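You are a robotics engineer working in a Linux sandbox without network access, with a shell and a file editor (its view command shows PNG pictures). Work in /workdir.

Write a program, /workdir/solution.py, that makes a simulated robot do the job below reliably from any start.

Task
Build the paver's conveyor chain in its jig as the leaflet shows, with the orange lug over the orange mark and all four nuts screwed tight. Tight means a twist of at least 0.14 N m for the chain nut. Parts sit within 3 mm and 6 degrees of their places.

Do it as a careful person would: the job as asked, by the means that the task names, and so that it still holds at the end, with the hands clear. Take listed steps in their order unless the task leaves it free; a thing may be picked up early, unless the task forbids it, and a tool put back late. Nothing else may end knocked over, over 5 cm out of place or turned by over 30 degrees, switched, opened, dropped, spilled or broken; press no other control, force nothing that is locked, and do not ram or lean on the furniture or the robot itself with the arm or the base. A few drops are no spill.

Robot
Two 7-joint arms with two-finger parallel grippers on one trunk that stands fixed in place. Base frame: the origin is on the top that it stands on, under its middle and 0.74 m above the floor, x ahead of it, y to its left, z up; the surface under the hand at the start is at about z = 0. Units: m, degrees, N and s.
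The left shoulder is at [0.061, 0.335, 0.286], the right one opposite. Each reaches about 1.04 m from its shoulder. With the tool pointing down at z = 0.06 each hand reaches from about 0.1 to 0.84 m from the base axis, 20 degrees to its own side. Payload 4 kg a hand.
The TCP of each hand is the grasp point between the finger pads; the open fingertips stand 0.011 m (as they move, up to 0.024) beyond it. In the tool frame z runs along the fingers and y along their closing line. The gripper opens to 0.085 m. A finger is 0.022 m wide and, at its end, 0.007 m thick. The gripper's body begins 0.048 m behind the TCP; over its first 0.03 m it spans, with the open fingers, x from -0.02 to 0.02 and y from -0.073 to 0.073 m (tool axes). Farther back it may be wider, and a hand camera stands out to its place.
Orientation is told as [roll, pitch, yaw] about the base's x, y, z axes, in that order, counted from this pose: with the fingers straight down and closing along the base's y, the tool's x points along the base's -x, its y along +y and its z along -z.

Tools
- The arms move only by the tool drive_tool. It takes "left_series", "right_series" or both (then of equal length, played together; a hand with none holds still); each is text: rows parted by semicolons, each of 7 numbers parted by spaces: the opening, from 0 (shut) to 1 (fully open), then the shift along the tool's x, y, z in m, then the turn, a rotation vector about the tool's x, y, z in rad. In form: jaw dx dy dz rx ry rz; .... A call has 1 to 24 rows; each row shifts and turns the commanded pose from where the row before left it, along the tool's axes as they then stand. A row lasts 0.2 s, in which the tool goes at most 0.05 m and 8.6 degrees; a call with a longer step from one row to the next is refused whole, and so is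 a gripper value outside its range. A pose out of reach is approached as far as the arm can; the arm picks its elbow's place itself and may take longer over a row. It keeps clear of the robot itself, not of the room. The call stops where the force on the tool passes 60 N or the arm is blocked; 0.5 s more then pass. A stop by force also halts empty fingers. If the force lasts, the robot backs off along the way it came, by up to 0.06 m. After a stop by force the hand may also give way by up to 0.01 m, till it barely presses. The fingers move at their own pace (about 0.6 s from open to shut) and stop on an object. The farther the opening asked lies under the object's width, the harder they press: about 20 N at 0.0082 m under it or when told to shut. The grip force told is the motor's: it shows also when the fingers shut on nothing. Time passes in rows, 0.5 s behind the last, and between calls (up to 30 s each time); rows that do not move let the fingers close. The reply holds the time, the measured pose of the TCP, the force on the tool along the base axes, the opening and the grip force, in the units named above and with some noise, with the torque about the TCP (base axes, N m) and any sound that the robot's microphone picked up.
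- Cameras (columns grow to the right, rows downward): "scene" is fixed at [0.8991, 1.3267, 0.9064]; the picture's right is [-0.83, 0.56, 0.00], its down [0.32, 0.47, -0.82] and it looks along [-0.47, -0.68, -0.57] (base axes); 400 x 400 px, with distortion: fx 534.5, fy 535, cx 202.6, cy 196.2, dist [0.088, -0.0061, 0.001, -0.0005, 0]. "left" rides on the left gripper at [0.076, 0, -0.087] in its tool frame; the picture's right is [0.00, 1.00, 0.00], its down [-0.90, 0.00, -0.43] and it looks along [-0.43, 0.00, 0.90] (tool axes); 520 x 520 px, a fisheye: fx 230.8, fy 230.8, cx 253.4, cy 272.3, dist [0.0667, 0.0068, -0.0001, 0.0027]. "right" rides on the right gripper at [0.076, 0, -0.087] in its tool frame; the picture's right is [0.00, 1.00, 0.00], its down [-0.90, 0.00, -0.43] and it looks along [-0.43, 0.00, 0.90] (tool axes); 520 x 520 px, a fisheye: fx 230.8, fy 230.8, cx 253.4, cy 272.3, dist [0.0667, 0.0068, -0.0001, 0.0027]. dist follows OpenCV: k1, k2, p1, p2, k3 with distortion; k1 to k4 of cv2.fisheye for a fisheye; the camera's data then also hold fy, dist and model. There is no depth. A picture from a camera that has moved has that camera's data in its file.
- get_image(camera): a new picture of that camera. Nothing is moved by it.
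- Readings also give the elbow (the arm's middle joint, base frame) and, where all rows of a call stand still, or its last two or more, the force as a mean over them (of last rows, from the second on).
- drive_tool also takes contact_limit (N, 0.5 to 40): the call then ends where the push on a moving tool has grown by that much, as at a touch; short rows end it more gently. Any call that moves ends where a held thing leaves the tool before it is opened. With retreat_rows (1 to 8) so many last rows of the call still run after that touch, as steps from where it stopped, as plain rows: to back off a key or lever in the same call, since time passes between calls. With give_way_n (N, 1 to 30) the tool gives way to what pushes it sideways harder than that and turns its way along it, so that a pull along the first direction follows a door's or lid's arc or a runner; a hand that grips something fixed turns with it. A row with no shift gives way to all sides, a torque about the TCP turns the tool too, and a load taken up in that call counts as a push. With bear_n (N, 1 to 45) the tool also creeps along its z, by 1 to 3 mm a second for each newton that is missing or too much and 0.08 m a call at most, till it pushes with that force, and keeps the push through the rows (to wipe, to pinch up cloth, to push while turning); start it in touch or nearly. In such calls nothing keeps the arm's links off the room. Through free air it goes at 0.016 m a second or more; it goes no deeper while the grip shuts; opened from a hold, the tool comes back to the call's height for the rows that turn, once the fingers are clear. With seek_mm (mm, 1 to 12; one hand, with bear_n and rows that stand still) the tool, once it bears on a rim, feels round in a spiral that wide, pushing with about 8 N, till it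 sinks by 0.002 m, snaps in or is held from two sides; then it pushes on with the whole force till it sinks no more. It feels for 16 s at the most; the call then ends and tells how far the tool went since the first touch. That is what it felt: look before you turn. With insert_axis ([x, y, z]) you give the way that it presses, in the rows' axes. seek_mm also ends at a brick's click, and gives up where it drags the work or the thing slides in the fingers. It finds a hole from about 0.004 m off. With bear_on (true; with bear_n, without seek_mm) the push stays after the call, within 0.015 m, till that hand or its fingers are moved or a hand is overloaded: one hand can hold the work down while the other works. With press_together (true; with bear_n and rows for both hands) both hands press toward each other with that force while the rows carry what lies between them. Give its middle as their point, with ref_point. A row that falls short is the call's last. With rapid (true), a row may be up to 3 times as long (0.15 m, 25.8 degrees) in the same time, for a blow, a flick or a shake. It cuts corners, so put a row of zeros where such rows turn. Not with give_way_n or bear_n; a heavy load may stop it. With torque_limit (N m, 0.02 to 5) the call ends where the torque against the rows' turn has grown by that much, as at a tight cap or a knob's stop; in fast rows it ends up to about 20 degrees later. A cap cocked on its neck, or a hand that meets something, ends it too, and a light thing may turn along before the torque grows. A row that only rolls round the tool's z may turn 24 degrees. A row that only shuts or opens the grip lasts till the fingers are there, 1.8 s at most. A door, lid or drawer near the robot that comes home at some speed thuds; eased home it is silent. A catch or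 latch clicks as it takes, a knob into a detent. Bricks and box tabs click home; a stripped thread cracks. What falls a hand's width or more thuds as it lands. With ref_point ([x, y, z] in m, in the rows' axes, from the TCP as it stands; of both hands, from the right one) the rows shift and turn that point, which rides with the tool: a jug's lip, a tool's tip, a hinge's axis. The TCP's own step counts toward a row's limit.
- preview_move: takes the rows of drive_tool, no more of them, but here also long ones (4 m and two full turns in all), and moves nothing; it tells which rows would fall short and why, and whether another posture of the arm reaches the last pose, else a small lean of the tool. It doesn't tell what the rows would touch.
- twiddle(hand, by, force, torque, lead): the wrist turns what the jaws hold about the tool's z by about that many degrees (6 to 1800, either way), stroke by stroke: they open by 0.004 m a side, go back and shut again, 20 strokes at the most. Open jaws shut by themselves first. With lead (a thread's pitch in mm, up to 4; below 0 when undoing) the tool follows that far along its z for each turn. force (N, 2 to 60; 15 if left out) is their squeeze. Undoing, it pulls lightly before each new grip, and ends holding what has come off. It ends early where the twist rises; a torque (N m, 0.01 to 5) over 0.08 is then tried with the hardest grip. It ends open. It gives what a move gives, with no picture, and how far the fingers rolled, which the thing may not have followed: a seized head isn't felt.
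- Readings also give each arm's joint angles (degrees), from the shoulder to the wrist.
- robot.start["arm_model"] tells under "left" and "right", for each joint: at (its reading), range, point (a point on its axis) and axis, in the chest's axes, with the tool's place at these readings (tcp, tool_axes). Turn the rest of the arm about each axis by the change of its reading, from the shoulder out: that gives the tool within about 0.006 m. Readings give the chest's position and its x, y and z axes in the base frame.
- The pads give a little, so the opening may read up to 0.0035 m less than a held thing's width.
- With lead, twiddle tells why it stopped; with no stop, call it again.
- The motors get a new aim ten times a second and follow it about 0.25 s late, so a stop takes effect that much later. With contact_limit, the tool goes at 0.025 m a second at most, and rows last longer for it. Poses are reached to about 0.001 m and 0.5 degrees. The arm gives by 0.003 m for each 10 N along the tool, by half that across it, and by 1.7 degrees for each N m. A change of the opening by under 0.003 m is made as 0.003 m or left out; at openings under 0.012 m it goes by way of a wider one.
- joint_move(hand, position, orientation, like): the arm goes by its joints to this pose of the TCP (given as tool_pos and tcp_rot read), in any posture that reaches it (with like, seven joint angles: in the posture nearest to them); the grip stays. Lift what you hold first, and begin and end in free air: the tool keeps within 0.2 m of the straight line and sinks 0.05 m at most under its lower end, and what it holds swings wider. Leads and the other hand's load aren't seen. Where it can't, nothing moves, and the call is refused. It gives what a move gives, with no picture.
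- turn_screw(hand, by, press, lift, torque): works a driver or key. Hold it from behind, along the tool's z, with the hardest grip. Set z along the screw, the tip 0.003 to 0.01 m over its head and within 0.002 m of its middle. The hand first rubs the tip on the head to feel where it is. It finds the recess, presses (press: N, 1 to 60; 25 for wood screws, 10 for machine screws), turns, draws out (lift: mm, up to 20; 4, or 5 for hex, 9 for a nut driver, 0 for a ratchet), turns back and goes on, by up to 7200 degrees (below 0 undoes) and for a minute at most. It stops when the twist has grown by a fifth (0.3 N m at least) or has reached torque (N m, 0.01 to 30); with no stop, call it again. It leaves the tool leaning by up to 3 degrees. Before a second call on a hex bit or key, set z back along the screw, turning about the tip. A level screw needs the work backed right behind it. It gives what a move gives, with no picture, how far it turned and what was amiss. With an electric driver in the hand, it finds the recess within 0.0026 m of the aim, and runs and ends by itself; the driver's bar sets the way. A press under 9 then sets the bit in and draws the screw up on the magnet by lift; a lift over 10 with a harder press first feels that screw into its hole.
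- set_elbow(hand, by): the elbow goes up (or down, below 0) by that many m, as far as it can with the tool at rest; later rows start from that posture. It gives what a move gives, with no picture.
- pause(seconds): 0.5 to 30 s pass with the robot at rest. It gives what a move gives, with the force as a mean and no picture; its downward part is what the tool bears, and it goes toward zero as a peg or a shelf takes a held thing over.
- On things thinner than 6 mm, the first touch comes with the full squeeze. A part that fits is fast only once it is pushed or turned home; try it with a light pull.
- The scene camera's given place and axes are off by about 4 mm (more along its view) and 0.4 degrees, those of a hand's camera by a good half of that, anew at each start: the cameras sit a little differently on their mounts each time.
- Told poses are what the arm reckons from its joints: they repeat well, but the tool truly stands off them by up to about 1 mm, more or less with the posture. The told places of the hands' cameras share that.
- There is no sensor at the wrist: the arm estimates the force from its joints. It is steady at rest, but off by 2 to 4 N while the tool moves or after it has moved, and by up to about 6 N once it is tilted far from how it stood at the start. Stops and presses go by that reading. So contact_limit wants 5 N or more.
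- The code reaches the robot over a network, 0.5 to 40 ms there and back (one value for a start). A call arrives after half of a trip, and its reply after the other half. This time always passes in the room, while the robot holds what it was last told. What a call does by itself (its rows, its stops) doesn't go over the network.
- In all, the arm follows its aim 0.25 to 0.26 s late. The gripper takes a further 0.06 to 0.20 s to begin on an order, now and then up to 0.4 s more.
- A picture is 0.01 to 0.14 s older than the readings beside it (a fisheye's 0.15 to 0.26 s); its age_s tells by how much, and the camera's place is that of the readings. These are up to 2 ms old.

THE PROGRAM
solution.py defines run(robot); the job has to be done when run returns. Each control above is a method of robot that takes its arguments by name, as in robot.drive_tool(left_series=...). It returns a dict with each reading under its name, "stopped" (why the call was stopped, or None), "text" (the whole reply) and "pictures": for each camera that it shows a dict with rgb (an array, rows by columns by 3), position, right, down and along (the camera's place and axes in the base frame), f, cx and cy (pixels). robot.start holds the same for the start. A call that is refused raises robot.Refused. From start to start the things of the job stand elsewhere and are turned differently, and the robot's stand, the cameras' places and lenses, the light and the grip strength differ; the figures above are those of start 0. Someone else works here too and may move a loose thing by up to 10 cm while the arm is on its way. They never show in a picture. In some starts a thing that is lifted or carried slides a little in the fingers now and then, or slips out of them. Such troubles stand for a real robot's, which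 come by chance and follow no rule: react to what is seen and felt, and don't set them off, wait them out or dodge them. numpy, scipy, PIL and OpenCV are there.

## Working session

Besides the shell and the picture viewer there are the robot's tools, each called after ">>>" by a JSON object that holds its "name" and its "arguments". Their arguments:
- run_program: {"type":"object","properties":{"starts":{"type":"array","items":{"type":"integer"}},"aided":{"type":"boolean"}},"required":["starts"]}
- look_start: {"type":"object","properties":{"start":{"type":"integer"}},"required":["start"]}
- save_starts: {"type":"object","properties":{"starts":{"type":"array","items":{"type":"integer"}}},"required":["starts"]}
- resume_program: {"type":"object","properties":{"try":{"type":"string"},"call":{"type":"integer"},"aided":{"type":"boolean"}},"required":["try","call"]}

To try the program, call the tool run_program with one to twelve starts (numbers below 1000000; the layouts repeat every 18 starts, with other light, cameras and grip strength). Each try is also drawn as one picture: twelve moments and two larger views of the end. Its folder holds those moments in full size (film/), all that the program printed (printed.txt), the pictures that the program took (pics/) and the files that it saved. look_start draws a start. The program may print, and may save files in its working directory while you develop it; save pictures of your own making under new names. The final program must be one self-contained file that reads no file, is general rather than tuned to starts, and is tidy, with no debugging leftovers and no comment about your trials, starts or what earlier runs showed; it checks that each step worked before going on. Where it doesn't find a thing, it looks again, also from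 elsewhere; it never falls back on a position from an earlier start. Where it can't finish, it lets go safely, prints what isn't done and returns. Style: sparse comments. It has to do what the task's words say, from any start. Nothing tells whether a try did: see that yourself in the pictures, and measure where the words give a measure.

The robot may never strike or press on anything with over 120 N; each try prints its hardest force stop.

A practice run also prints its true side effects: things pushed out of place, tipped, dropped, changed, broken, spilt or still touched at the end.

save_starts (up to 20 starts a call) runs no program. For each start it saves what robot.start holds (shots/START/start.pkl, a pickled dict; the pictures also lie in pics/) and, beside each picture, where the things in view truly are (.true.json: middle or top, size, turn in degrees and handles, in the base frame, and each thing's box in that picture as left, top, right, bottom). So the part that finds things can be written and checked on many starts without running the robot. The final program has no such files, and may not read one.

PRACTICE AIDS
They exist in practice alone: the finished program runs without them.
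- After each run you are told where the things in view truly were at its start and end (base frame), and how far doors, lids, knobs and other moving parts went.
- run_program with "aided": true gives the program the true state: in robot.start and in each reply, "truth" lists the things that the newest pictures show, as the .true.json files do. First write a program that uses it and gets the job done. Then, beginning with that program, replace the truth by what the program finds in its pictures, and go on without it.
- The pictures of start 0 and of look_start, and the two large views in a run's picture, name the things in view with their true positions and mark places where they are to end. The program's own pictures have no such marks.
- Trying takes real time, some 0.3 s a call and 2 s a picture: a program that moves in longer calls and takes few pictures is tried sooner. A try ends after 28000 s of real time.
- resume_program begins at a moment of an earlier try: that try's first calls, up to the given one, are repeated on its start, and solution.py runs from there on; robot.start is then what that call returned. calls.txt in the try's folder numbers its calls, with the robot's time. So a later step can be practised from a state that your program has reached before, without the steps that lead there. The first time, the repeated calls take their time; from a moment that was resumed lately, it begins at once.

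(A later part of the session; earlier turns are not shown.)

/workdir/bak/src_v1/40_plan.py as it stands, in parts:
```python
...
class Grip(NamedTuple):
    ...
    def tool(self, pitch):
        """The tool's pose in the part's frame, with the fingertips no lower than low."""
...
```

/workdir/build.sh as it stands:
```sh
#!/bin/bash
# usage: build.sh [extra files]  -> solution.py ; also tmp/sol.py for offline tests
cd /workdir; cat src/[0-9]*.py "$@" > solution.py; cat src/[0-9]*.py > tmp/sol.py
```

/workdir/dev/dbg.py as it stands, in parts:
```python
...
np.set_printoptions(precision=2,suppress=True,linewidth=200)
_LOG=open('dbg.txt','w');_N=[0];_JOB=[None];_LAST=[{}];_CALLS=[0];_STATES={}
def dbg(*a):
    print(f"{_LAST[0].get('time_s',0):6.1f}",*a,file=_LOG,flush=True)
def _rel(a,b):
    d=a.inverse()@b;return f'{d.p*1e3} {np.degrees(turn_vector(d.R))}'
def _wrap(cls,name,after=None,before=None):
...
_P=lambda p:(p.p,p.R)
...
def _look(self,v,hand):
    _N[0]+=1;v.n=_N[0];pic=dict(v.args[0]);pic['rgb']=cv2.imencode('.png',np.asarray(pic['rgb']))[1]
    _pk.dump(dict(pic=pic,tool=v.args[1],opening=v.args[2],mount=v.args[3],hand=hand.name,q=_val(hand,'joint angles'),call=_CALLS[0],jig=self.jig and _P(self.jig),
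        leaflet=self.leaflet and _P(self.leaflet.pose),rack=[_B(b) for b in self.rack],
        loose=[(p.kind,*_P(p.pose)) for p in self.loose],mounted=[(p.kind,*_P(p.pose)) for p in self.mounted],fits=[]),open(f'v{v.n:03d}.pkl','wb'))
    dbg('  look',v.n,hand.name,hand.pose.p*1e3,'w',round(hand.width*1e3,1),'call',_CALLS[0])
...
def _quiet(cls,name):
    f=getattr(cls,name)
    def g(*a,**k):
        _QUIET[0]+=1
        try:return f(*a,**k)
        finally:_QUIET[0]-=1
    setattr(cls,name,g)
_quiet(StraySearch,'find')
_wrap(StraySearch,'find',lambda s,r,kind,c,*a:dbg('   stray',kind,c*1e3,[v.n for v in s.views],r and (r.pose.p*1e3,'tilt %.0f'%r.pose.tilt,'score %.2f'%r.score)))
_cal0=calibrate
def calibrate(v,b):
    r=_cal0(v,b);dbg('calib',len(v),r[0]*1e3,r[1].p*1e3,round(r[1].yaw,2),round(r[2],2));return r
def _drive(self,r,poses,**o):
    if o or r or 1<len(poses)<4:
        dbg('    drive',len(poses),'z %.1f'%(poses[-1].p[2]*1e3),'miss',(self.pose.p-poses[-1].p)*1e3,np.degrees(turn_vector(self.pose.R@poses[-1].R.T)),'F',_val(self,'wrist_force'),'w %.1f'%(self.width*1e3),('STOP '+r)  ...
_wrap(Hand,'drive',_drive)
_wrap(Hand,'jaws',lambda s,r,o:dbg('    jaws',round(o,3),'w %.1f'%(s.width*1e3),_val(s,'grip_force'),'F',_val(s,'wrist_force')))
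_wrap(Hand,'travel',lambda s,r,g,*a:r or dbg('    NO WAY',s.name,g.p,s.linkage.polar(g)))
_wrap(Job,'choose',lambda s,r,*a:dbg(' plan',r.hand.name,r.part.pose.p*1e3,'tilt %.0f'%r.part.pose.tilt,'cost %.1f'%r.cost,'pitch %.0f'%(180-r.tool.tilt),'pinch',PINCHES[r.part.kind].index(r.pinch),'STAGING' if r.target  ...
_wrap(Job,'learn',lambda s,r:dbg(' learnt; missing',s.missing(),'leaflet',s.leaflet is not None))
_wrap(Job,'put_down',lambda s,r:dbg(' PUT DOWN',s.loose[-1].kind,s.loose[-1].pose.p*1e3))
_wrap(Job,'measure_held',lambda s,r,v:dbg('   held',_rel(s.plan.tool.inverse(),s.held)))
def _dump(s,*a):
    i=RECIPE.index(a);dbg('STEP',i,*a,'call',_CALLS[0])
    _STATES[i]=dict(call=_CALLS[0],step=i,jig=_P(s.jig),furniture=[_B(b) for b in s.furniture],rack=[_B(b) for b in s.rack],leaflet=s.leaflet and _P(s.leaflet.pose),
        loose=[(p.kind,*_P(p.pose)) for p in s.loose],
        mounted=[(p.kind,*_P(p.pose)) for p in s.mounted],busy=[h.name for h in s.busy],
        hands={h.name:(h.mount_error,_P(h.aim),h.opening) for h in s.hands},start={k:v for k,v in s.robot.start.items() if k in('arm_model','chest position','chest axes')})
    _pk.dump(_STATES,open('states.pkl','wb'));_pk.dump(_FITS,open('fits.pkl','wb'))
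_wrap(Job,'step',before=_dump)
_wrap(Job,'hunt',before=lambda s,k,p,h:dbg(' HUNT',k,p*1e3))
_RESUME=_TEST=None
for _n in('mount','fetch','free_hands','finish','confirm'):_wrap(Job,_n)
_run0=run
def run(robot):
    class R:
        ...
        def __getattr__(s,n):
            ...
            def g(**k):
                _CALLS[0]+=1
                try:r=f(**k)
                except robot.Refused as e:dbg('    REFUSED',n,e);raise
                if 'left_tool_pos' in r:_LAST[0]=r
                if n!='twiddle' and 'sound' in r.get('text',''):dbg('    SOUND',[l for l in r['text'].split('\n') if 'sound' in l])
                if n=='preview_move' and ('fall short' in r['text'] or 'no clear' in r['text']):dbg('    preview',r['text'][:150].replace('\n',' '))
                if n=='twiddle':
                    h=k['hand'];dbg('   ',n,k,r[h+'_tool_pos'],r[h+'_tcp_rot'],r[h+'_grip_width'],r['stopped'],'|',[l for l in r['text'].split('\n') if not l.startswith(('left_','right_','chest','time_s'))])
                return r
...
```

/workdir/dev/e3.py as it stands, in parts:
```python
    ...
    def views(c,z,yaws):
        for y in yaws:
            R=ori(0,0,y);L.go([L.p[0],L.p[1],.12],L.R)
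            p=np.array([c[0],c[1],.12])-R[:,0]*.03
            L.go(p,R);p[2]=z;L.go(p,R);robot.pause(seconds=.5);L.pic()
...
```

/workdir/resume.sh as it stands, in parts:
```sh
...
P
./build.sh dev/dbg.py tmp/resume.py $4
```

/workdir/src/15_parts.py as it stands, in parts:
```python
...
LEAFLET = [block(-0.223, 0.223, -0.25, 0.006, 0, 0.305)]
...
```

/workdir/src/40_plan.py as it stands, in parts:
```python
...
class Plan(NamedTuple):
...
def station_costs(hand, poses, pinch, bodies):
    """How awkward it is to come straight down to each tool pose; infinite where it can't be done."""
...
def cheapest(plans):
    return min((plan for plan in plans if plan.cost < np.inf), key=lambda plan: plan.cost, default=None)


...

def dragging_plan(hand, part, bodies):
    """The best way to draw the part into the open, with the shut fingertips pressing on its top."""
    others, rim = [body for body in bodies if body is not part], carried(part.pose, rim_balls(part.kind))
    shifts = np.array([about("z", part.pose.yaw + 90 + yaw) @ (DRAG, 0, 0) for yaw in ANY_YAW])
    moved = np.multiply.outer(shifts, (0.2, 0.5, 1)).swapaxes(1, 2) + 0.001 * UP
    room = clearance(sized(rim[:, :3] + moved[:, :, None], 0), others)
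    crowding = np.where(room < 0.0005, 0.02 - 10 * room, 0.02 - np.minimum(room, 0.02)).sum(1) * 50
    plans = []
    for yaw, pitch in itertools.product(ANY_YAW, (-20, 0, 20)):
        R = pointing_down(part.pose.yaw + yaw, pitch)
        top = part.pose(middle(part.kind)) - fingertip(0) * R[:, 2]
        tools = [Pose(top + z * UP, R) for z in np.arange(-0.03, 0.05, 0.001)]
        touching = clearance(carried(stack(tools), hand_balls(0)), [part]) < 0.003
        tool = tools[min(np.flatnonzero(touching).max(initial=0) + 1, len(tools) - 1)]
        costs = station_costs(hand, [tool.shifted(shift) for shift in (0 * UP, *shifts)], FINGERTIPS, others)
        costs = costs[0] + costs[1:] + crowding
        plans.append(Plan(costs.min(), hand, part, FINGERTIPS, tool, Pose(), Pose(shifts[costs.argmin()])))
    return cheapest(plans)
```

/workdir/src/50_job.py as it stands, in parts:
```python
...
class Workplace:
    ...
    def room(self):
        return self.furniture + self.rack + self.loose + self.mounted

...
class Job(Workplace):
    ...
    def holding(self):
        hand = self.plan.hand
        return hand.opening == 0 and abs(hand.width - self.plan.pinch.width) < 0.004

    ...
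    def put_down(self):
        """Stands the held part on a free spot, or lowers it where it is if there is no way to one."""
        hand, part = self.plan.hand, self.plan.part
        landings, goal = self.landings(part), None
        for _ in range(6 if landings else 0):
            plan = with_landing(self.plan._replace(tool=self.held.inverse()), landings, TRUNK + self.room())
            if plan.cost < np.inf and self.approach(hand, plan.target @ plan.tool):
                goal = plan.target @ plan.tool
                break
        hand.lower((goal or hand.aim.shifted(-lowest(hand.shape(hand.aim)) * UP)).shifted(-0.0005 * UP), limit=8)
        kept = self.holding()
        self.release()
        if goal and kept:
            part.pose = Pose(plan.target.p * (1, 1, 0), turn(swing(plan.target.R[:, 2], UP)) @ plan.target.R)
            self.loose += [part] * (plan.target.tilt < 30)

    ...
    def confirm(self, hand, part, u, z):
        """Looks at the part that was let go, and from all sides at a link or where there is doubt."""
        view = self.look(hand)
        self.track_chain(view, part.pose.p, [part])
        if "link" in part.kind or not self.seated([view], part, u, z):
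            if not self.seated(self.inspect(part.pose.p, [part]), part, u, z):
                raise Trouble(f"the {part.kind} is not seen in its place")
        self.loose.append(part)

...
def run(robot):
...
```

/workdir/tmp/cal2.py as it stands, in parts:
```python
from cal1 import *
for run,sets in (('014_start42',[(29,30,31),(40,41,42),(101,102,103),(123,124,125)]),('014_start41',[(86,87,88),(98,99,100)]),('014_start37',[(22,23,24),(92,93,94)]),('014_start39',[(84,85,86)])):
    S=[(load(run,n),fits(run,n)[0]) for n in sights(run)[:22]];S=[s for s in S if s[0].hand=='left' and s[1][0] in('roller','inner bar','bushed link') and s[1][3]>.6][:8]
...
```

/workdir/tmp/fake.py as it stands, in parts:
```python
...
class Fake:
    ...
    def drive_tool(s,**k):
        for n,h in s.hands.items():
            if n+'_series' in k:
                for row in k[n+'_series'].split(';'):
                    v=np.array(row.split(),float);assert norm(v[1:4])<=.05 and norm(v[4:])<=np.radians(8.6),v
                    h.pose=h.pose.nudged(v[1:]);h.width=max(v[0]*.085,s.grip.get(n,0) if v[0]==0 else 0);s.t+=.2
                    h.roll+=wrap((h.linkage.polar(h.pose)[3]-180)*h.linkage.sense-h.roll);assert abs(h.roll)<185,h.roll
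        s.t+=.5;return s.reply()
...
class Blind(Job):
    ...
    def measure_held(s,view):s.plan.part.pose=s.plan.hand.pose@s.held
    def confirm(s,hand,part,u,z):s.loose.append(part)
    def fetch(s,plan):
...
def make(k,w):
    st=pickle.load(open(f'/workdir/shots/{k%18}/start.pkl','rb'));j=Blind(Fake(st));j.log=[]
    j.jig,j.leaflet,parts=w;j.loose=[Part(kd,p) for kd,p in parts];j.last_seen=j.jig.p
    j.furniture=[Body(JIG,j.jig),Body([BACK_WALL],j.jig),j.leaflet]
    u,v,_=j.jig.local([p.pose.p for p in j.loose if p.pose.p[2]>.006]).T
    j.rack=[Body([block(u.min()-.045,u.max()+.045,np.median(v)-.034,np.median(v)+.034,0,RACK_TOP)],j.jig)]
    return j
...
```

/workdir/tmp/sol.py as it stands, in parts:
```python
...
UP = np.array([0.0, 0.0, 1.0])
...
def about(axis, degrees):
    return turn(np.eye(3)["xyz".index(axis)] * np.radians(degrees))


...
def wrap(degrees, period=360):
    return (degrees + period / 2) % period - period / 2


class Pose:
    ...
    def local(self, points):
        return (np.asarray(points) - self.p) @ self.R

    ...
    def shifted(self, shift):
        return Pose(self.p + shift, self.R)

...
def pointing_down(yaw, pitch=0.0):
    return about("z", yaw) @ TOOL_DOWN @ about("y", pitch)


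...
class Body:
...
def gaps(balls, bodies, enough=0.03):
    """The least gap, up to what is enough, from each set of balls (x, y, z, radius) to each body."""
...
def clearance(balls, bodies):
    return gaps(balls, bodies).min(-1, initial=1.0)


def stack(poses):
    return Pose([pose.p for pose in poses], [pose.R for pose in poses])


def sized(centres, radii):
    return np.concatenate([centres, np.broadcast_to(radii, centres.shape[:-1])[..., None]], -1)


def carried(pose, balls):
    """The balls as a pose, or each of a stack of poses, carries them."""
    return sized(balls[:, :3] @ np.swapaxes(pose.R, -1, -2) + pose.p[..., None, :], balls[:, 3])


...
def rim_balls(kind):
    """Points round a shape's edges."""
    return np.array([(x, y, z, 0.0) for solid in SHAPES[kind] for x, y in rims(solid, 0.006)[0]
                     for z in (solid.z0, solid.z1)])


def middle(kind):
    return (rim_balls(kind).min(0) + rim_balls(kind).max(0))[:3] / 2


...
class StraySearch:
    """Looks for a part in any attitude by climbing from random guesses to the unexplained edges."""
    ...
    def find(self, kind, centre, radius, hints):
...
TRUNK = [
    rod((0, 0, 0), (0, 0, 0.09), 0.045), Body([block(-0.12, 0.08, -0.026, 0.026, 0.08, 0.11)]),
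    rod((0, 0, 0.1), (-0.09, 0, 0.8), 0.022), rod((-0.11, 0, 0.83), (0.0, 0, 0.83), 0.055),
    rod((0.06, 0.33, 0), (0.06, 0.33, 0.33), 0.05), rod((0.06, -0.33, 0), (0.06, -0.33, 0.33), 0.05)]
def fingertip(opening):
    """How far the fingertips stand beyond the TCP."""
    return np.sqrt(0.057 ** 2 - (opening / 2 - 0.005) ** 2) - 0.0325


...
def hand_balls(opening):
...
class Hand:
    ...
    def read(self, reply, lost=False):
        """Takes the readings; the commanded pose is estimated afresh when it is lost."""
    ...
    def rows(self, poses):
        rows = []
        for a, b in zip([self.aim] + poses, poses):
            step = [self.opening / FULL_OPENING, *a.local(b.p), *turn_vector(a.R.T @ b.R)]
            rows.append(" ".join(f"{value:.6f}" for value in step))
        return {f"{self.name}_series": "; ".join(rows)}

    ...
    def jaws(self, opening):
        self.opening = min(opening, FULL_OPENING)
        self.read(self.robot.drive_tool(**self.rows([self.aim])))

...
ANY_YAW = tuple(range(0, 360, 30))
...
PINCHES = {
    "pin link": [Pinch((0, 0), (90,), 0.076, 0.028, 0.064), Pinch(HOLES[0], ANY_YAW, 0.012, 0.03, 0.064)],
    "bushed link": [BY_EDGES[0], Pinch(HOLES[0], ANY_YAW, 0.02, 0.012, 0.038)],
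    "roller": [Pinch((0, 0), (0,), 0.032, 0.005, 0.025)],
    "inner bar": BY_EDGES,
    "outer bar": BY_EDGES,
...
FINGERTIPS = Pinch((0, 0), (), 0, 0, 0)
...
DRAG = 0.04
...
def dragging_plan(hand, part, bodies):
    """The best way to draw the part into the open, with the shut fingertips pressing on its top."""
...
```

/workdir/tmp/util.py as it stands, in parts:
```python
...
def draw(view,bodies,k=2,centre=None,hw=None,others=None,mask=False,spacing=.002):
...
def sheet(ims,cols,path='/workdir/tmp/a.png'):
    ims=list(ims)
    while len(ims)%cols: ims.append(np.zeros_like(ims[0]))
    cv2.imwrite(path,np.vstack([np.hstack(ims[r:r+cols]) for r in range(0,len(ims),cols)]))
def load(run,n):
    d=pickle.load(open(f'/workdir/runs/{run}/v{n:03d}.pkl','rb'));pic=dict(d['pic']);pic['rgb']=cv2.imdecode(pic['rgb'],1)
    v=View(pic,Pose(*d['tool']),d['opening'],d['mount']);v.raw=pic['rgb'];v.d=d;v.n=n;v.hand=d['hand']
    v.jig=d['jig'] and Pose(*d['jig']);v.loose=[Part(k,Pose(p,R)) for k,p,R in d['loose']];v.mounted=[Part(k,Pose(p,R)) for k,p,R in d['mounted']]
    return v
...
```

```bash
cd /workdir && python - <<'P'
def sub(f,a,b,n=1):
    s=open(f).read();assert s.count(a)==n,(f,a,s.count(a));open(f,'w').write(s.replace(a,b))
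f='src/50_job.py'
sub(f,'''        if goal and kept:
''','''        if goal and kept and plan.target.tilt < 30:
''')
sub(f,"self.loose += [part] * (plan.target.tilt < 30)","self.loose.append(part)")
f='dev/dbg.py'
sub(f,"fits=[]),open(","truth=_TRUTH[0]),open(")
sub(f,"_STATES={}\n","_STATES={};_TRUTH=[None];_DROP=_NOSCREW=0\n")
sub(f,"                if 'left_tool_pos' in r:_LAST[0]=r\n","                if 'left_tool_pos' in r:_LAST[0]=r\n                if n=='get_image':_TRUTH[0]=r.get('truth')\n")
sub(f,"'pinch',PINCHES[r.part.kind].index(r.pinch),","'pinch',(PINCHES[r.part.kind]+[FINGERTIPS]).index(r.pinch),'DRAG %s'%r.target.p if r.pinch is FINGERTIPS else '',")
sub(f,"_quiet(StraySearch,'find')\n","""_quiet(StraySearch,'find')
_bf0=best_fit
def best_fit(views,body,*a,**k):
    _QUIET[0]+=1
    try:pose,s=_bf0(views,body,*a,**k)
    finally:_QUIET[0]-=1
    if not _QUIET[0]:
        _FITS.append((getattr(views[0],'n',0) if views else 0,'B'+body.kind,_P(body.pose),_P(pose),s))
        dbg('     fit best',len(views),body.kind,body.pose.p*1e3,_rel(body.pose,pose),f'{s:.2f}')
    return pose,s
_wrap(Workplace,'inspect',before=lambda s,*a:dbg(' inspect'))
_wrap(Job,'seated',lambda s,r,v,p,*a:r or dbg('  DOUBT',p.kind,len(v)))
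_rng=np.random.default_rng();_drive0=Hand.drive
def _dropdrive(s,poses,**o):
    j=_JOB[0]
    if _DROP and not o and len(poses)>2 and j.plan and j.plan.hand is s and j.holding() and _rng.random()<_DROP:
        k=int(_rng.integers(min(len(poses)-2,21)));rows=s.rows(poses[:k+3]);key,=rows;R=rows[key].split('; ')
        R[k:]=[' '.join(['%.4f'%min((s.width+.012)/.085,1)]+r.split()[1:]) for r in R[k:]]
        s.read(s.robot.drive_tool(**{key:'; '.join(R)}),lost=True);s.jaws(0);dbg('  FORCED DROP',j.plan.part.kind,s.pose.p*1e3)
        return 'dropped'
    return _drive0(s,poses,**o)
Hand.drive=_dropdrive
_tw0=Hand.twiddle;_cf0=Job.confirm
Hand.twiddle=lambda s,*a:(6,'twist') if _NOSCREW else _tw0(s,*a)
Job.confirm=lambda s,h,p,*a:s.loose.append(p) if _NOSCREW and p.kind=='nut' else _cf0(s,h,p,*a)
""")
sub(f,"('mount','fetch','free_hands','finish','confirm')","('mount','fetch','free_hands','finish','confirm','drag')")
P
./build.sh && cat > tmp/drag1.py <<'E'
from util import *
from fake import *
for run,ns,kind,pt in(('014_start36',(86,87,88),'lug bar',(.376,.352,0)),('014_start37',(92,93,94),'nut',(.33,.193,0)),('014_start39',(84,85,86),'nut',(.283,.149,0)),('014_start41',(86,87,88),'nut',(.331,.192,0))):
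    V=[load(run,n) for n in ns];v=V[0];lf=Body(LEAFLET,Pose(*v.d['leaflet']));t=time.time()
    S=StraySearch(V,v.jig,v.loose+v.mounted,lf);p=S.find(kind,np.array(pt),.2,[])
    print(run,p and (p.pose.p*1e3,p.pose.tilt,p.score),time.time()-t)
    if not p:continue
    j=make(int(run[-2:]),(v.jig,lf,[(q.kind,q.pose) for q in load(run,25).loose]));j.loose=v.loose+[p];j.mounted=v.mounted
    for h in j.hands:
        t=time.time();pl=dragging_plan(h,p,TRUNK+j.room());print('  ',h.name,pl and (pl.cost,pl.tool.p*1e3,180-pl.tool.tilt,v.jig.R.T@pl.target.p),v.jig.local(p.pose.p),time.time()-t)
E
cd tmp && python drag1.py
```

```text
014_start36 (array([380.77, 345.69,  -0.  ]), np.float64(0.0), np.float64(1.1277465852531225)) 4.631469964981079
   right (np.float64(3.4095248977372785), array([370.84, 345.52,  34.82]), np.float64(19.99999999999997), array([ 0.04, -0.  ,  0.  ])) [ 0.11  0.07 -0.  ] 0.12510919570922852
   left (np.float64(2.785886544693407), array([373.05, 353.53,  34.28]), np.float64(0.0), array([ 0.04, -0.  ,  0.  ])) [ 0.11  0.07 -0.  ] 0.21026992797851562
014_start37 (array([484.6 , 147.86,   9.5 ]), np.float64(89.99999999999464), np.float64(1.0720477645615658)) 3.2375338077545166
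   right (np.float64(0.407075974121937), array([488.69, 144.18,  46.78]), np.float64(0.0), array([-0.  ,  0.04, -0.  ])) [ 0.05 -0.14  0.01] 0.2078080177307129
   left (np.float64(0.6364633468817), array([488.69, 144.18,  46.78]), np.float64(0.0), array([-0.  ,  0.04, -0.  ])) [ 0.05 -0.14  0.01] 0.23550128936767578
014_start39 None 5.59294581413269
014_start41 (array([364.4 , 151.05,   5.53]), np.float64(37.124962432391385), np.float64(0.977521142444095)) 3.0345535278320312
   right (np.float64(0.6405742575907596), array([367.2 , 149.28,  48.19]), np.float64(1.7075472840133443e-06), array([-0.  , -0.04, -0.  ])) [-0.04 -0.06  0.01] 0.24875688552856445
   left (np.float64(0.6432495180390234), array([367.2 , 149.28,  48.19]), np.float64(0.0), array([-0.  , -0.04, -0.  ])) [-0.04 -0.06  0.01] 0.2562289237976074
```

```bash
cd /workdir/tmp && cat > drag2.py <<'E'
from util import *
from fake import *
run='014_start36';V=[load(run,n) for n in (86,87,88)];v=V[0];lf=Body(LEAFLET,Pose(*v.d['leaflet']))
p=StraySearch(V,v.jig,v.loose+v.mounted,lf).find('lug bar',np.array((.376,.352,0)),.2,[])
print([(q.kind,v.jig.local(q.pose.p)*1e3) for q in v.loose],wrap(p.pose.yaw-v.jig.yaw))
sheet([draw(w,[p]+v.loose,3,p.pose.p,90) for w in V[:2]],2)
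E
python drag2.py
```

```text
[('nut', array([ 42.56, -80.24,  -0.28])), ('nut', array([ 139.14, -104.77,   -0.28])), ('nut', array([ 47.84, 180.29,  -0.28])), ('nut', array([77.66, 97.7 , -0.37]))] -0.18404758136830424
```

View /workdir/tmp/a.png

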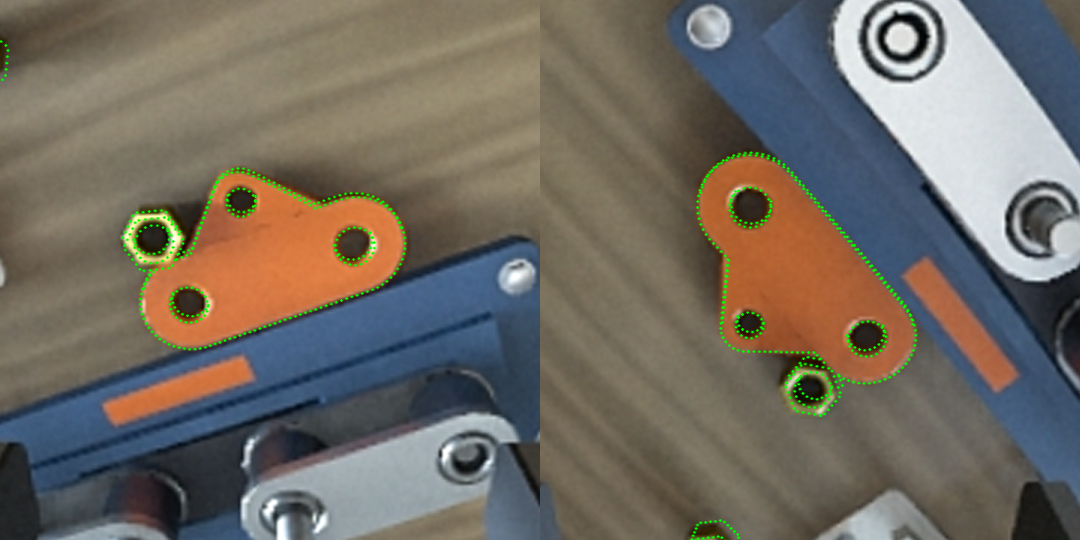

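```bash
cd /workdir/tmp && cat >> drag2.py <<'E'
j=make(36,(v.jig,lf,[(q.kind,q.pose) for q in load(run,25).loose]));j.loose=v.loose+[p];j.mounted=v.mounted
part=p;bodies=TRUNK+j.room()
others, rim = [body for body in bodies if body is not part], carried(part.pose, rim_balls(part.kind))
shifts = np.array([about("z", part.pose.yaw + 90 + yaw) @ (DRAG, 0, 0) for yaw in ANY_YAW])
moved = np.multiply.outer(shifts, (0.2, 0.5, 1)).swapaxes(1, 2) + 0.001 * UP
G=gaps(sized(rim[:, :3] + moved[:, :, None], 0), others)
for s,g in zip(shifts,G):print(v.jig.R.T@s*1e3,g.min(1)*1e3,g.argmin(1))
print(j.rack[0].solids[0].low,j.rack[0].solids[0].high)
E
python drag2.py
```

```text
[('nut', array([ 42.56, -80.24,  -0.28])), ('nut', array([ 139.14, -104.77,   -0.28])), ('nut', array([ 47.84, 180.29,  -0.28])), ('nut', array([77.66, 97.7 , -0.37]))] -0.18404758136830424
[ 0.13 40.   -0.  ] [-1.24 -1.06 -1.14] [13 13 13]
[-19.89  34.71  -0.  ] [-1.64 -1.47  0.97] [13 13 13]
[-34.58  20.11  -0.  ] [-1.47 -1.47 -1.32] [13 13 13]
[-40.     0.13  -0.  ] [-1.37 -1.67 -1.47] [13 13 13]
[-34.71 -19.89  -0.  ] [-2.05 -3.28 -3.28] [6 6 6]
[-20.11 -34.58   0.  ] [-3.28 -3.28 -3.28] [6 6 6]
[ -0.13 -40.     0.  ] [-3.28 -3.28 -3.28] [6 6 6]
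[ 19.89 -34.71   0.  ] [-3.28 -3.28 -3.28] [6 6 6]
[ 34.58 -20.11   0.  ] [-2.09 -3.28 -3.28] [6 6 6]
[40.   -0.13  0.  ] [1.15 1.87 1.8 ] [13  6  6]
[34.71 19.89  0.  ] [-1.52 -1.28  8.57] [13 13 13]
[20.11 34.58 -0.  ] [-1.15 -1.3  -1.21] [13 13 13]
[-0.34  0.1   0.  ] [0.03 0.17 0.01]
```

```bash
cd /workdir && python - <<'P'
f='src/40_plan.py'
s=open(f).read();a=s.index('def dragging_plan')
s=s[:a]+'''def dragging_plan(hand, part, bodies, loose):
    """The best way to draw the part into the open, with the shut fingertips pressing on its top."""
    others = [body for body in bodies if body is not part]
    shifts = np.array([about("z", part.pose.yaw + 90 + yaw) @ (DRAG, 0, 0) for yaw in ANY_YAW])
    rim = carried(part.pose.shifted(0.001 * UP), rim_balls(part.kind))[:, :3]
    room = gaps(sized(np.stack([rim + share * shifts[:, None] for share in (0.2, 0.5, 1)], 1), 0), others, 0.02)
    firmness = [0.15 if body in loose else 1 for body in others]
    crowding = ((1 - 50 * room + 3 * (room < 0)) * firmness).sum((1, 2))
    plans = []
    for yaw, pitch in itertools.product(ANY_YAW, (-20, 0, 20)):
        R = pointing_down(part.pose.yaw + yaw, pitch)
        within = Pose(part.pose(middle(part.kind)) - fingertip(0) * R[:, 2], R)
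        tools = [within.shifted(z * UP) for z in np.arange(0.05, -0.03, -0.001)]
        tool = tools[(clearance(carried(stack(tools), hand_balls(0)), [part]) < 0.004).argmax()]
        costs = station_costs(hand, [tool.shifted(shift) for shift in (0 * UP, *shifts)], FINGERTIPS, others)
        costs = costs[0] + costs[1:] + crowding
        plans.append(Plan(costs.min(), hand, part, FINGERTIPS, tool, Pose(), Pose(shifts[costs.argmin()])))
    return cheapest(plans)
'''
open(f,'w').write(s)
f='src/50_job.py';s=open(f).read();s=s.replace("dragging_plan(hand, part, bodies)","dragging_plan(hand, part, bodies, self.loose)");open(f,'w').write(s)
P
./build.sh; cd tmp; sed -i 's/TRUNK+j.room());print/TRUNK+j.room(),j.loose);print/' drag1.py; python drag1.py | grep -v "^014"; sed -i 's/def confirm(s,hand,part,u,z)/def inspect(s,*a):pass\n    def confirm(s,hand,part,u,z)/' fake.py; grep -n "lower\|screw" fake.py; timeout 550 python fake.py 0 1 2 3 | cut -c1-260
```

```text
   right (np.float64(2.9686664268764638), array([370.84, 345.52,  34.82]), np.float64(19.99999999999997), array([ 0.  ,  0.04, -0.  ])) [ 0.11  0.07 -0.  ] 0.1051492691040039
   left (np.float64(2.353339498712321), array([373.05, 353.53,  34.28]), np.float64(0.0), array([ 0.  ,  0.04, -0.  ])) [ 0.11  0.07 -0.  ] 0.17377090454101562
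   right (np.float64(0.40707597412193863), array([488.69, 144.18,  46.78]), np.float64(0.0), array([-0.  ,  0.04, -0.  ])) [ 0.05 -0.14  0.01] 0.1631472110748291
   left (np.float64(0.6364633468817016), array([488.69, 144.18,  46.78]), np.float64(0.0), array([-0.  ,  0.04, -0.  ])) [ 0.05 -0.14  0.01] 0.18177318572998047
   right (np.float64(0.6405742575907601), array([367.2 , 149.28,  48.19]), np.float64(1.7075472840133443e-06), array([-0.  , -0.04, -0.  ])) [-0.04 -0.06  0.01] 0.21252036094665527
   left (np.float64(0.6432495180390234), array([367.2 , 149.28,  48.19]), np.float64(0.0), array([-0.  , -0.04, -0.  ])) [-0.04 -0.06  0.01] 0.2121562957763672
1 [3, 7] real 405 sim 564 pL0.6 pL0.6 bL0.8 bL0.8 bL0.9 rL0.4 rL0.4 rL0.5 rL0.5 rL0.5 rL0.6 iL1.2 iL1.5 iR1.4 oR0.9 lRs5.1 lL1.0 nL0.9 nL1.4 nL1.9 nL2.5 nL3.0 nL3.5 nLs3.3 nLs3.3 nLs3.3 nLs3.3 nLs3.3 nLs3.3 nLs3.3 nLs3.3 nLs3.3 nLs3.3 nLs3.3 nLs3.3 nLs3.3 nLs3
0 [3, 7] real 410 sim 572 pL0.6 pL0.5 bL0.8 bL0.8 bL0.9 rL0.4 rL0.4 rL0.5 rL0.5 rL0.7 rR1.1 iL1.7 iL1.5 iR1.4 oR0.9 lRs5.1 lL1.0 nL0.9 nL1.4 nL1.9 nL2.5 nL3.0 nL3.5 nLs3.3 nLs3.3 nLs3.3 nLs3.3 nLs3.3 nLs3.3 nLs3.3 nLs3.3 nLs3.3 nLs3.3 nLs3.3 nLs3.3 nLs3.3 nLs3
3 [3, 7] real 142 sim 565 pL0.6 pL0.6 bL0.8 bL0.9 bL1.4 rL0.4 rL0.4 rL0.4 rL0.5 rL0.7 rL1.3 iL1.3 iL1.3 iR1.6 oR1.1 lRs5.0 lL0.9 nL0.9 nL1.4 nL1.9 nL2.5 nL3.0 nL3.5 nLs3.4 nLs3.4 nLs3.4 nLs3.4 nLs3.4 nLs3.4 nLs3.4 nLs3.4 nLs3.4 nLs3.4 nLs3.4 nLs3.4 nLs3.4 nLs3
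Trying again: the nut does not go on.
Trying again: the nut does not go on.
Trying again: the nut does not go on.
Trying again: the nut does not go on.
Trying again: the nut does not go on.
Trying again: the nut does not go on.
Trying again: the nut does not go on.
Trying again: the nut does not go on.
Trying again: the nut does not go on.
Trying again: the nut does not go on.
Trying again: the nut does not go on.
Trying again: the nut does not go on.
Trying again: the nut does not go on.
Trying again: the nut does not go on.
Trying again: the nut does not go on.
Trying again: the nut does not go on.
Trying again: the nut does not go on.
Trying again: the nut does not go on.
```

```bash
cd /workdir && sed -i 's/    def inspect(s,\*a):pass/    def inspect(s,*a):pass\n    def screw(s,hand,goal):hand.lower(goal);s.tightened=True;return True/' tmp/fake.py && printf '_DROP=.15;_NOSCREW=1\n' > dev/stress.py && ./build.sh dev/dbg.py dev/stress.py
```

```text
(no output)
```

>>> {"name": "run_program", "arguments": {"starts": [45,46,47,48,49,50], "aided": true}}

```text
start 45: the program ran to its end; ended at 1310 s after 946 calls; force stops 0; side effects: none; picture: runs/016_start45/film.png
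truly, at the start (base frame, m): pin link middle [0.359, 0.593, 0.032], turned -148.0 degrees; pin link middle [0.629, 0.584, 0.032], turned 69.0 degrees; bushed link middle [0.29, 0.414, 0.019], turned -109.0 degrees; inner side bar middle [0.219, 0.292, 0.016], turned -46.0 degrees; bushed link middle [0.71, 0.397, 0.019], turned 83.0 degrees; inner side bar middle [0.184, 0.241, 0.016], turned -45.0 degrees; bushed link middle [0.408, 0.455, 0.019], turned -36.0 degrees; inner side bar middle [0.138, 0.195, 0.016], turned -45.0 degrees; chain roller middle [0.184, 0.452, 0.013], turned 154.0 degrees; chain roller middle [0.18, 0.009, 0.013], turned 175.0 degrees; chain roller middle [0.166, -0.085, 0.013], turned -18.0 degrees; chain roller middle [0.08, -0.097, 0.013], turned -1.0 degrees; chain roller middle [0.283, -0.049, 0.013], turned 168.0 degrees; chain roller middle [0.355, -0.18, 0.013], turned 125.0 degrees; outer side bar middle [0.094, 0.152, 0.016], turned -44.0 degrees; slat lug bar middle [0.037, 0.093, 0.016], turned -45.0 degrees
truly, at the end (base frame, m): pin link middle [0.305, 0.171, 0.042], turned 45.0 degrees; pin link middle [0.395, 0.26, 0.042], turned 45.0 degrees; bushed link middle [0.26, 0.126, 0.035], turned -134.0 degrees; inner side bar middle [0.351, 0.215, 0.05], turned 45.0 degrees; bushed link middle [0.35, 0.215, 0.035], turned 45.0 degrees; inner side bar middle [0.26, 0.126, 0.05], turned -134.0 degrees; bushed link middle [0.44, 0.305, 0.035], turned 46.0 degrees; inner side bar middle [0.44, 0.305, 0.05], turned 46.0 degrees; chain roller middle [0.238, 0.103, 0.035], turned 6.0 degrees; chain roller middle [0.463, 0.328, 0.035], turned -55.0 degrees; chain roller middle [0.418, 0.282, 0.035], turned 117.0 degrees;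 chain roller middle [0.373, 0.238, 0.035], turned 134.0 degrees; chain roller middle [0.282, 0.149, 0.035], turned -15.0 degrees; chain roller middle [0.328, 0.193, 0.035], turned -99.0 degrees; outer side bar middle [0.305, 0.171, 0.057], turned -135.0 degrees; slat lug bar middle [0.388, 0.268, 0.057], turned -135.0 degrees
Trying again: the left arm was stopped on its way: dropped.
Trying again: the roller is not in the fingers.
Trying again: the left arm was stopped on its way: dropped.
Trying again: the left arm was stopped on its way: dropped.
Trying again: lifting the roller was stopped (dropped).
Trying again: lifting the roller was stopped (dropped).
Trying again: the left arm was stopped on its way: dropped.
Trying again: the left arm was stopped on its way: dropped.
Trying again: lifting the inner bar was stopped (dropped).
Trying again: the left arm was stopped on its way: dropped.
Trying again: lifting the inner bar was stopped (dropped).
Trying again: lifting the outer bar was stopped (dropped).
Trying again: the lug bar is not seen in its place.
Trying again: the nut does not go on.
Trying again: the nut does not go on.
Trying again: the left arm was stopped on its way: dropped.
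solution.py:968: RuntimeWarning: divide by zero encountered in divide
  closing = y + y[..., 2:] / (1 - z[..., 2:]) * (z - UP)
solution.py:968: RuntimeWarning: invalid value encountered in multiply
  closing = y + y[..., 2:] / (1 - z[..., 2:]) * (z - UP)
Trying again: lifting the nut was stopped (dropped).
The chain is built and its nuts are tight.

start 46: the program ran to its end; ended at 903 s after 665 calls; force stops 0; side effects: none; picture: runs/016_start46/film.png
truly, at the start (base frame, m): pin link middle [0.573, 0.576, 0.032], turned -98.0 degrees; pin link middle [0.607, 0.437, 0.032], turned -99.0 degrees; bushed link middle [0.253, 0.471, 0.019], turned -122.0 degrees; inner side bar middle [0.225, 0.283, 0.016], turned -44.0 degrees; bushed link middle [0.326, 0.402, 0.019], turned -104.0 degrees; inner side bar middle [0.184, 0.241, 0.016], turned -45.0 degrees; bushed link middle [0.433, 0.492, 0.019], turned -34.0 degrees; inner side bar middle [0.138, 0.195, 0.016], turned -45.0 degrees; chain roller middle [0.209, -0.05, 0.013], turned -104.0 degrees; chain roller middle [0.319, 0.053, 0.013], turned 37.0 degrees; chain roller middle [0.049, 0.228, 0.013], turned -50.0 degrees; chain roller middle [0.162, 0.04, 0.013], turned 43.0 degrees; chain roller middle [0.276, -0.083, 0.013], turned 132.0 degrees; chain roller middle [0.084, -0.082, 0.013], turned -36.0 degrees; outer side bar middle [0.091, 0.148, 0.016], turned -45.0 degrees; slat lug bar middle [0.036, 0.094, 0.016], turned -47.0 degrees
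truly, at the end (base frame, m): pin link middle [0.305, 0.171, 0.042], turned -135.0 degrees; pin link middle [0.396, 0.261, 0.042], turned -135.0 degrees; bushed link middle [0.261, 0.126, 0.035], turned 45.0 degrees; inner side bar middle [0.441, 0.305, 0.05], turned 46.0 degrees; bushed link middle [0.44, 0.305, 0.035], turned -134.0 degrees; inner side bar middle [0.26, 0.126, 0.05], turned 45.0 degrees; bushed link middle [0.351, 0.216, 0.035], turned 46.0 degrees; inner side bar middle [0.351, 0.216, 0.05], turned 46.0 degrees; chain roller middle [0.329, 0.193, 0.035], turned 18.0 degrees; chain roller middle [0.463, 0.328, 0.035], turned 128.0 degrees; chain roller middle [0.238, 0.104, 0.035], turned 37.0 degrees; chain roller middle [0.373, 0.239, 0.035], turned 157.0 degrees; chain roller middle [0.419, 0.283, 0.035], turned -106.0 degrees; chain roller middle [0.283, 0.149, 0.035], turned 116.0 degrees; outer side bar middle [0.306, 0.17, 0.057], turned -135.0 degrees; slat lug bar middle [0.388, 0.269, 0.057], turned -135.0 degrees
Trying again: lifting the pin link was stopped (dropped).
Trying again: the left arm was stopped on its way: dropped.
Trying again: lifting the roller was stopped (dropped).
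Trying again: lifting the roller was stopped (dropped).
Trying again: lifting the lug bar was stopped (dropped).
Trying again: lifting the lug bar was stopped (dropped).
Trying again: the right arm was stopped on its way: dropped.
The chain is built and its nuts are tight.

start 47: the program ran to its end; ended at 1393 s after 978 calls; force stops 0; side effects: none; picture: runs/016_start47/film.png
truly, at the start (base frame, m): pin link middle [0.483, 0.563, 0.032], turned -44.0 degrees; pin link middle [0.276, 0.466, 0.032], turned -140.0 degrees; bushed link middle [0.656, 0.314, 0.019], turned 86.0 degrees; inner side bar middle [0.231, 0.288, 0.016], turned -45.0 degrees; bushed link middle [0.303, 0.362, 0.019], turned -67.0 degrees; inner side bar middle [0.184, 0.241, 0.016], turned -45.0 degrees; bushed link middle [0.589, 0.595, 0.019], turned -176.0 degrees; inner side bar middle [0.138, 0.195, 0.016], turned -45.0 degrees; chain roller middle [0.377, 0.109, 0.013], turned -106.0 degrees; chain roller middle [0.241, -0.099, 0.013], turned -46.0 degrees; chain roller middle [0.129, -0.074, 0.013], turned -131.0 degrees; chain roller middle [0.213, -0.038, 0.013], turned 36.0 degrees; chain roller middle [0.471, 0.173, 0.013], turned 75.0 degrees; chain roller middle [0.287, -0.019, 0.013], turned -138.0 degrees; outer side bar middle [0.091, 0.148, 0.016], turned -45.0 degrees; slat lug bar middle [0.037, 0.093, 0.016], turned -45.0 degrees
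truly, at the end (base frame, m): pin link middle [0.395, 0.261, 0.042], turned -135.0 degrees; pin link middle [0.306, 0.171, 0.042], turned -135.0 degrees; bushed link middle [0.44, 0.306, 0.035], turned 45.0 degrees; inner side bar middle [0.261, 0.126, 0.05], turned 44.0 degrees; bushed link middle [0.261, 0.126, 0.035], turned 44.0 degrees; inner side bar middle [0.44, 0.306, 0.05], turned 46.0 degrees; bushed link middle [0.351, 0.216, 0.035], turned -134.0 degrees; inner side bar middle [0.351, 0.216, 0.05], turned 46.0 degrees; chain roller middle [0.418, 0.283, 0.035], turned -31.0 degrees; chain roller middle [0.462, 0.329, 0.035], turned 62.0 degrees; chain roller middle [0.237, 0.104, 0.035], turned 98.0 degrees; chain roller middle [0.373, 0.239, 0.035], turned 141.0 degrees; chain roller middle [0.329, 0.193, 0.035], turned 131.0 degrees; chain roller middle [0.284, 0.148, 0.035], turned 11.0 degrees; outer side bar middle [0.306, 0.17, 0.057], turned 45.0 degrees; slat lug bar middle [0.387, 0.268, 0.057], turned -135.0 degrees
Trying again: lifting the bushed link was stopped (dropped).
Trying again: lifting the bushed link was stopped (dropped).
Trying again: the left arm was stopped on its way: dropped.
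Trying again: the bushed link has moved.
Trying again: the left arm was stopped on its way: dropped.
Trying again: lifting the bushed link was stopped (dropped).
Trying again: lifting the bushed link was stopped (dropped).
Trying again: the left arm was stopped on its way: dropped.
Trying again: the left arm was stopped on its way: dropped.
Trying again: the left arm was stopped on its way: dropped.
Trying again: lifting the inner bar was stopped (dropped).
Trying again: lifting the inner bar was stopped (dropped).
Trying again: lifting the inner bar was stopped (dropped).
Trying again: lifting the inner bar was stopped (dropped).
Trying again: the left arm was stopped on its way: dropped.
Trying again: lifting the nut was stopped (dropped).
Trying again: the left arm was stopped on its way: dropped.
The chain is built and its nuts are tight.

start 48: the program ran to its end; ended at 1041 s after 775 calls; force stops 0; side effects: none; picture: runs/016_start48/film.png
truly, at the start (base frame, m): pin link middle [0.543, 0.458, 0.032], turned 68.0 degrees; pin link middle [0.448, 0.666, 0.032], turned -126.0 degrees; bushed link middle [0.21, 0.427, 0.019], turned 18.0 degrees; inner side bar middle [0.231, 0.288, 0.016], turned -45.0 degrees; bushed link middle [0.479, 0.562, 0.019], turned 87.0 degrees; inner side bar middle [0.185, 0.241, 0.016], turned -45.0 degrees; bushed link middle [0.685, 0.317, 0.019], turned 44.0 degrees; inner side bar middle [0.131, 0.188, 0.016], turned -45.0 degrees; chain roller middle [0.326, 0.036, 0.013], turned 164.0 degrees; chain roller middle [0.202, -0.073, 0.013], turned -111.0 degrees; chain roller middle [0.417, 0.172, 0.013], turned -136.0 degrees; chain roller middle [0.257, -0.215, 0.013], turned -11.0 degrees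; chain roller middle [0.408, 0.1, 0.013], turned -122.0 degrees; chain roller middle [0.063, -0.054, 0.013], turned 113.0 degrees; outer side bar middle [0.093, 0.15, 0.016], turned -45.0 degrees; slat lug bar middle [0.037, 0.093, 0.016], turned -45.0 degrees
truly, at the end (base frame, m): pin link middle [0.306, 0.171, 0.042], turned 45.0 degrees; pin link middle [0.396, 0.261, 0.042], turned -135.0 degrees; bushed link middle [0.261, 0.126, 0.035], turned 44.0 degrees; inner side bar middle [0.44, 0.306, 0.05], turned 46.0 degrees; bushed link middle [0.44, 0.306, 0.035], turned 45.0 degrees; inner side bar middle [0.351, 0.215, 0.05], turned 45.0 degrees; bushed link middle [0.351, 0.216, 0.035], turned 45.0 degrees; inner side bar middle [0.261, 0.126, 0.05], turned -135.0 degrees; chain roller middle [0.418, 0.283, 0.035], turned -108.0 degrees; chain roller middle [0.463, 0.328, 0.035], turned 7.0 degrees; chain roller middle [0.284, 0.148, 0.035], turned -46.0 degrees; chain roller middle [0.329, 0.193, 0.035], turned 101.0 degrees; chain roller middle [0.238, 0.103, 0.035], turned 68.0 degrees; outer side bar middle [0.306, 0.17, 0.057], turned -135.0 degrees; slat lug bar middle [0.388, 0.268, 0.057], turned -134.0 degrees; chain nut middle [0.283, 0.148, 0.075], turned -75.0 degrees
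Trying again: lifting the pin link was stopped (dropped).
Trying again: the left arm was stopped on its way: dropped.
Trying again: lifting the pin link was stopped (dropped).
Trying again: lifting the roller was stopped (dropped).
Trying again: the left arm was stopped on its way: dropped.
Trying again: the left arm was stopped on its way: dropped.
Trying again: the left arm was stopped on its way: dropped.
Trying again: lifting the nut was stopped (dropped).
Trying again: the left arm was stopped on its way: dropped.
Trying again: the left arm was stopped on its way: dropped.
The chain is built and its nuts are tight.

start 49: the program ran to its end; ended at 930 s after 681 calls; force stops 0; side effects: none; picture: runs/016_start49/film.png
truly, at the start (base frame, m): pin link middle [0.501, 0.588, 0.032], turned 132.0 degrees; pin link middle [0.48, 0.189, 0.032], turned 39.0 degrees; bushed link middle [0.237, 0.422, 0.019], turned -171.0 degrees; inner side bar middle [0.231, 0.288, 0.016], turned -45.0 degrees; bushed link middle [0.603, 0.387, 0.019], turned -35.0 degrees; inner side bar middle [0.184, 0.241, 0.016], turned -45.0 degrees; bushed link middle [0.471, 0.481, 0.019], turned -10.0 degrees; inner side bar middle [0.135, 0.191, 0.016], turned -43.0 degrees; chain roller middle [0.201, 0.018, 0.013], turned -30.0 degrees; chain roller middle [-0.048, 0.145, 0.013], turned 3.0 degrees; chain roller middle [0.318, -0.044, 0.013], turned -88.0 degrees; chain roller middle [0.133, 0.038, 0.013], turned -87.0 degrees; chain roller middle [0.293, 0.049, 0.013], turned 118.0 degrees; chain roller middle [0.178, -0.04, 0.013], turned -144.0 degrees; outer side bar middle [0.091, 0.148, 0.016], turned -45.0 degrees; slat lug bar middle [0.037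, 0.093, 0.016], turned -45.0 degrees
truly, at the end (base frame, m): pin link middle [0.305, 0.171, 0.042], turned 44.0 degrees; pin link middle [0.395, 0.26, 0.042], turned 45.0 degrees; bushed link middle [0.26, 0.126, 0.035], turned 45.0 degrees; inner side bar middle [0.44, 0.305, 0.05], turned 46.0 degrees; bushed link middle [0.44, 0.305, 0.035], turned 46.0 degrees; inner side bar middle [0.26, 0.126, 0.05], turned 45.0 degrees; bushed link middle [0.35, 0.215, 0.035], turned 45.0 degrees; inner side bar middle [0.351, 0.215, 0.05], turned 45.0 degrees; chain roller middle [0.282, 0.149, 0.035], turned 147.0 degrees; chain roller middle [0.237, 0.104, 0.035], turned -131.0 degrees; chain roller middle [0.328, 0.193, 0.035], turned 93.0 degrees; chain roller middle [0.373, 0.237, 0.035], turned -25.0 degrees; chain roller middle [0.418, 0.282, 0.035], turned -149.0 degrees; chain roller middle [0.462, 0.328, 0.035], turned -27.0 degrees; outer side bar middle [0.305, 0.17, 0.057], turned -136.0 degrees; slat lug bar middle [0.387, 0.268, 0.057], turned -135.0 degrees
Trying again: the left arm was stopped on its way: dropped.
Trying again: the bushed link has moved.
Trying again: the left arm was stopped on its way: dropped.
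Trying again: lifting the roller was stopped (dropped).
Trying again: the left arm was stopped on its way: dropped.
Trying again: there is no way to the roller.
Trying again: lifting the lug bar was stopped (dropped).
Trying again: lifting the nut was stopped (dropped).
Trying again: the left arm was stopped on its way: dropped.
The chain is built and its nuts are tight.

start 50: the program ran to its end; ended at 891 s after 624 calls; force stops 0; side effects: none; picture: runs/016_start50/film.png
truly, at the start (base frame, m): pin link middle [0.477, 0.447, 0.032], turned -51.0 degrees; pin link middle [0.718, 0.347, 0.032], turned -169.0 degrees; bushed link middle [0.391, 0.425, 0.019], turned -24.0 degrees; inner side bar middle [0.231, 0.288, 0.016], turned -45.0 degrees; bushed link middle [0.465, 0.634, 0.019], turned -103.0 degrees; inner side bar middle [0.192, 0.247, 0.016], turned -46.0 degrees; bushed link middle [0.184, 0.436, 0.019], turned 137.0 degrees; inner side bar middle [0.146, 0.188, 0.016], turned -44.0 degrees; chain roller middle [0.287, -0.107, 0.013], turned 102.0 degrees; chain roller middle [0.186, -0.026, 0.013], turned -79.0 degrees; chain roller middle [0.31, 0.032, 0.013], turned -153.0 degrees; chain roller middle [0.123, 0.039, 0.013], turned -76.0 degrees; chain roller middle [0.413, 0.127, 0.013], turned -28.0 degrees; chain roller middle [0.272, -0.027, 0.013], turned -90.0 degrees; outer side bar middle [0.091, 0.148, 0.016], turned -45.0 degrees; slat lug bar middle [0.037, 0.093, 0.016], turned -45.0 degrees
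truly, at the end (base frame, m): pin link middle [0.306, 0.171, 0.042], turned -135.0 degrees; pin link middle [0.395, 0.261, 0.042], turned 45.0 degrees; bushed link middle [0.351, 0.216, 0.035], turned 45.0 degrees; inner side bar middle [0.231, 0.288, 0.016], turned -45.0 degrees; bushed link middle [0.484, 0.279, 0.022], turned 172.0 degrees; inner side bar middle [0.192, 0.247, 0.016], turned -46.0 degrees; bushed link middle [0.35, 0.456, 0.019], turned -150.0 degrees; inner side bar middle [0.146, 0.188, 0.016], turned -44.0 degrees; chain roller middle [0.287, -0.107, 0.013], turned 102.0 degrees; chain roller middle [0.186, -0.026, 0.013], turned -79.0 degrees; chain roller middle [0.31, 0.032, 0.013], turned -153.0 degrees; chain roller middle [0.123, 0.039, 0.013], turned -76.0 degrees; chain roller middle [0.413, 0.127, 0.013], turned -28.0 degrees; chain roller middle [0.272, -0.027, 0.013], turned -90.0 degrees; outer side bar middle [0.091, 0.148, 0.016], turned -45.0 degrees; slat lug bar middle [0.037, 0.093, 0.016], turned -45.0 degrees
Trying again: the left arm was stopped on its way: dropped.
Trying again: the left arm was stopped on its way: dropped.
Trying again: lifting the pin link was stopped (stopped in row 3 (left hand): the held thing left the tool; the commanded pose is now the measured one).
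Trying again: lifting the bushed link was stopped (stopped in row 3 (left hand): the held thing left the tool; the commanded pose is now the measured one).
Trying again: the left arm was stopped on its way: stopped in row 10 (left hand): the held thing left the tool; the commanded pose is now the measured one.
Trying again: lifting the bushed link was stopped (dropped).
Trying again: lifting the bushed link was stopped (dropped).
Trying again: lifting the bushed link was stopped (dropped).
Trying again: lifting the bushed link was stopped (dropped).
Trying again: the left arm was stopped on its way: stopped in row 1 (left hand): the held thing left the tool; the commanded pose is now the measured one.
Trying again: the left arm was stopped on its way: stopped in row 18 (left hand): the held thing left the tool; the commanded pose is now the measured one.
Trying again: lifting the bushed link was stopped (dropped).
Trying again: the bushed link has moved.
Trying again: lifting the bushed link was stopped (stopped in row 3 (left hand): the held thing left the tool; the commanded pose is now the measured one).
Not done: the bushed link would not go on. Still to be fitted: bushed link, bushed link, roller, roller, roller, roller, roller, roller, inner bar, inner bar, inner bar, outer bar, lug bar, nut, nut, nut, nut.
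```

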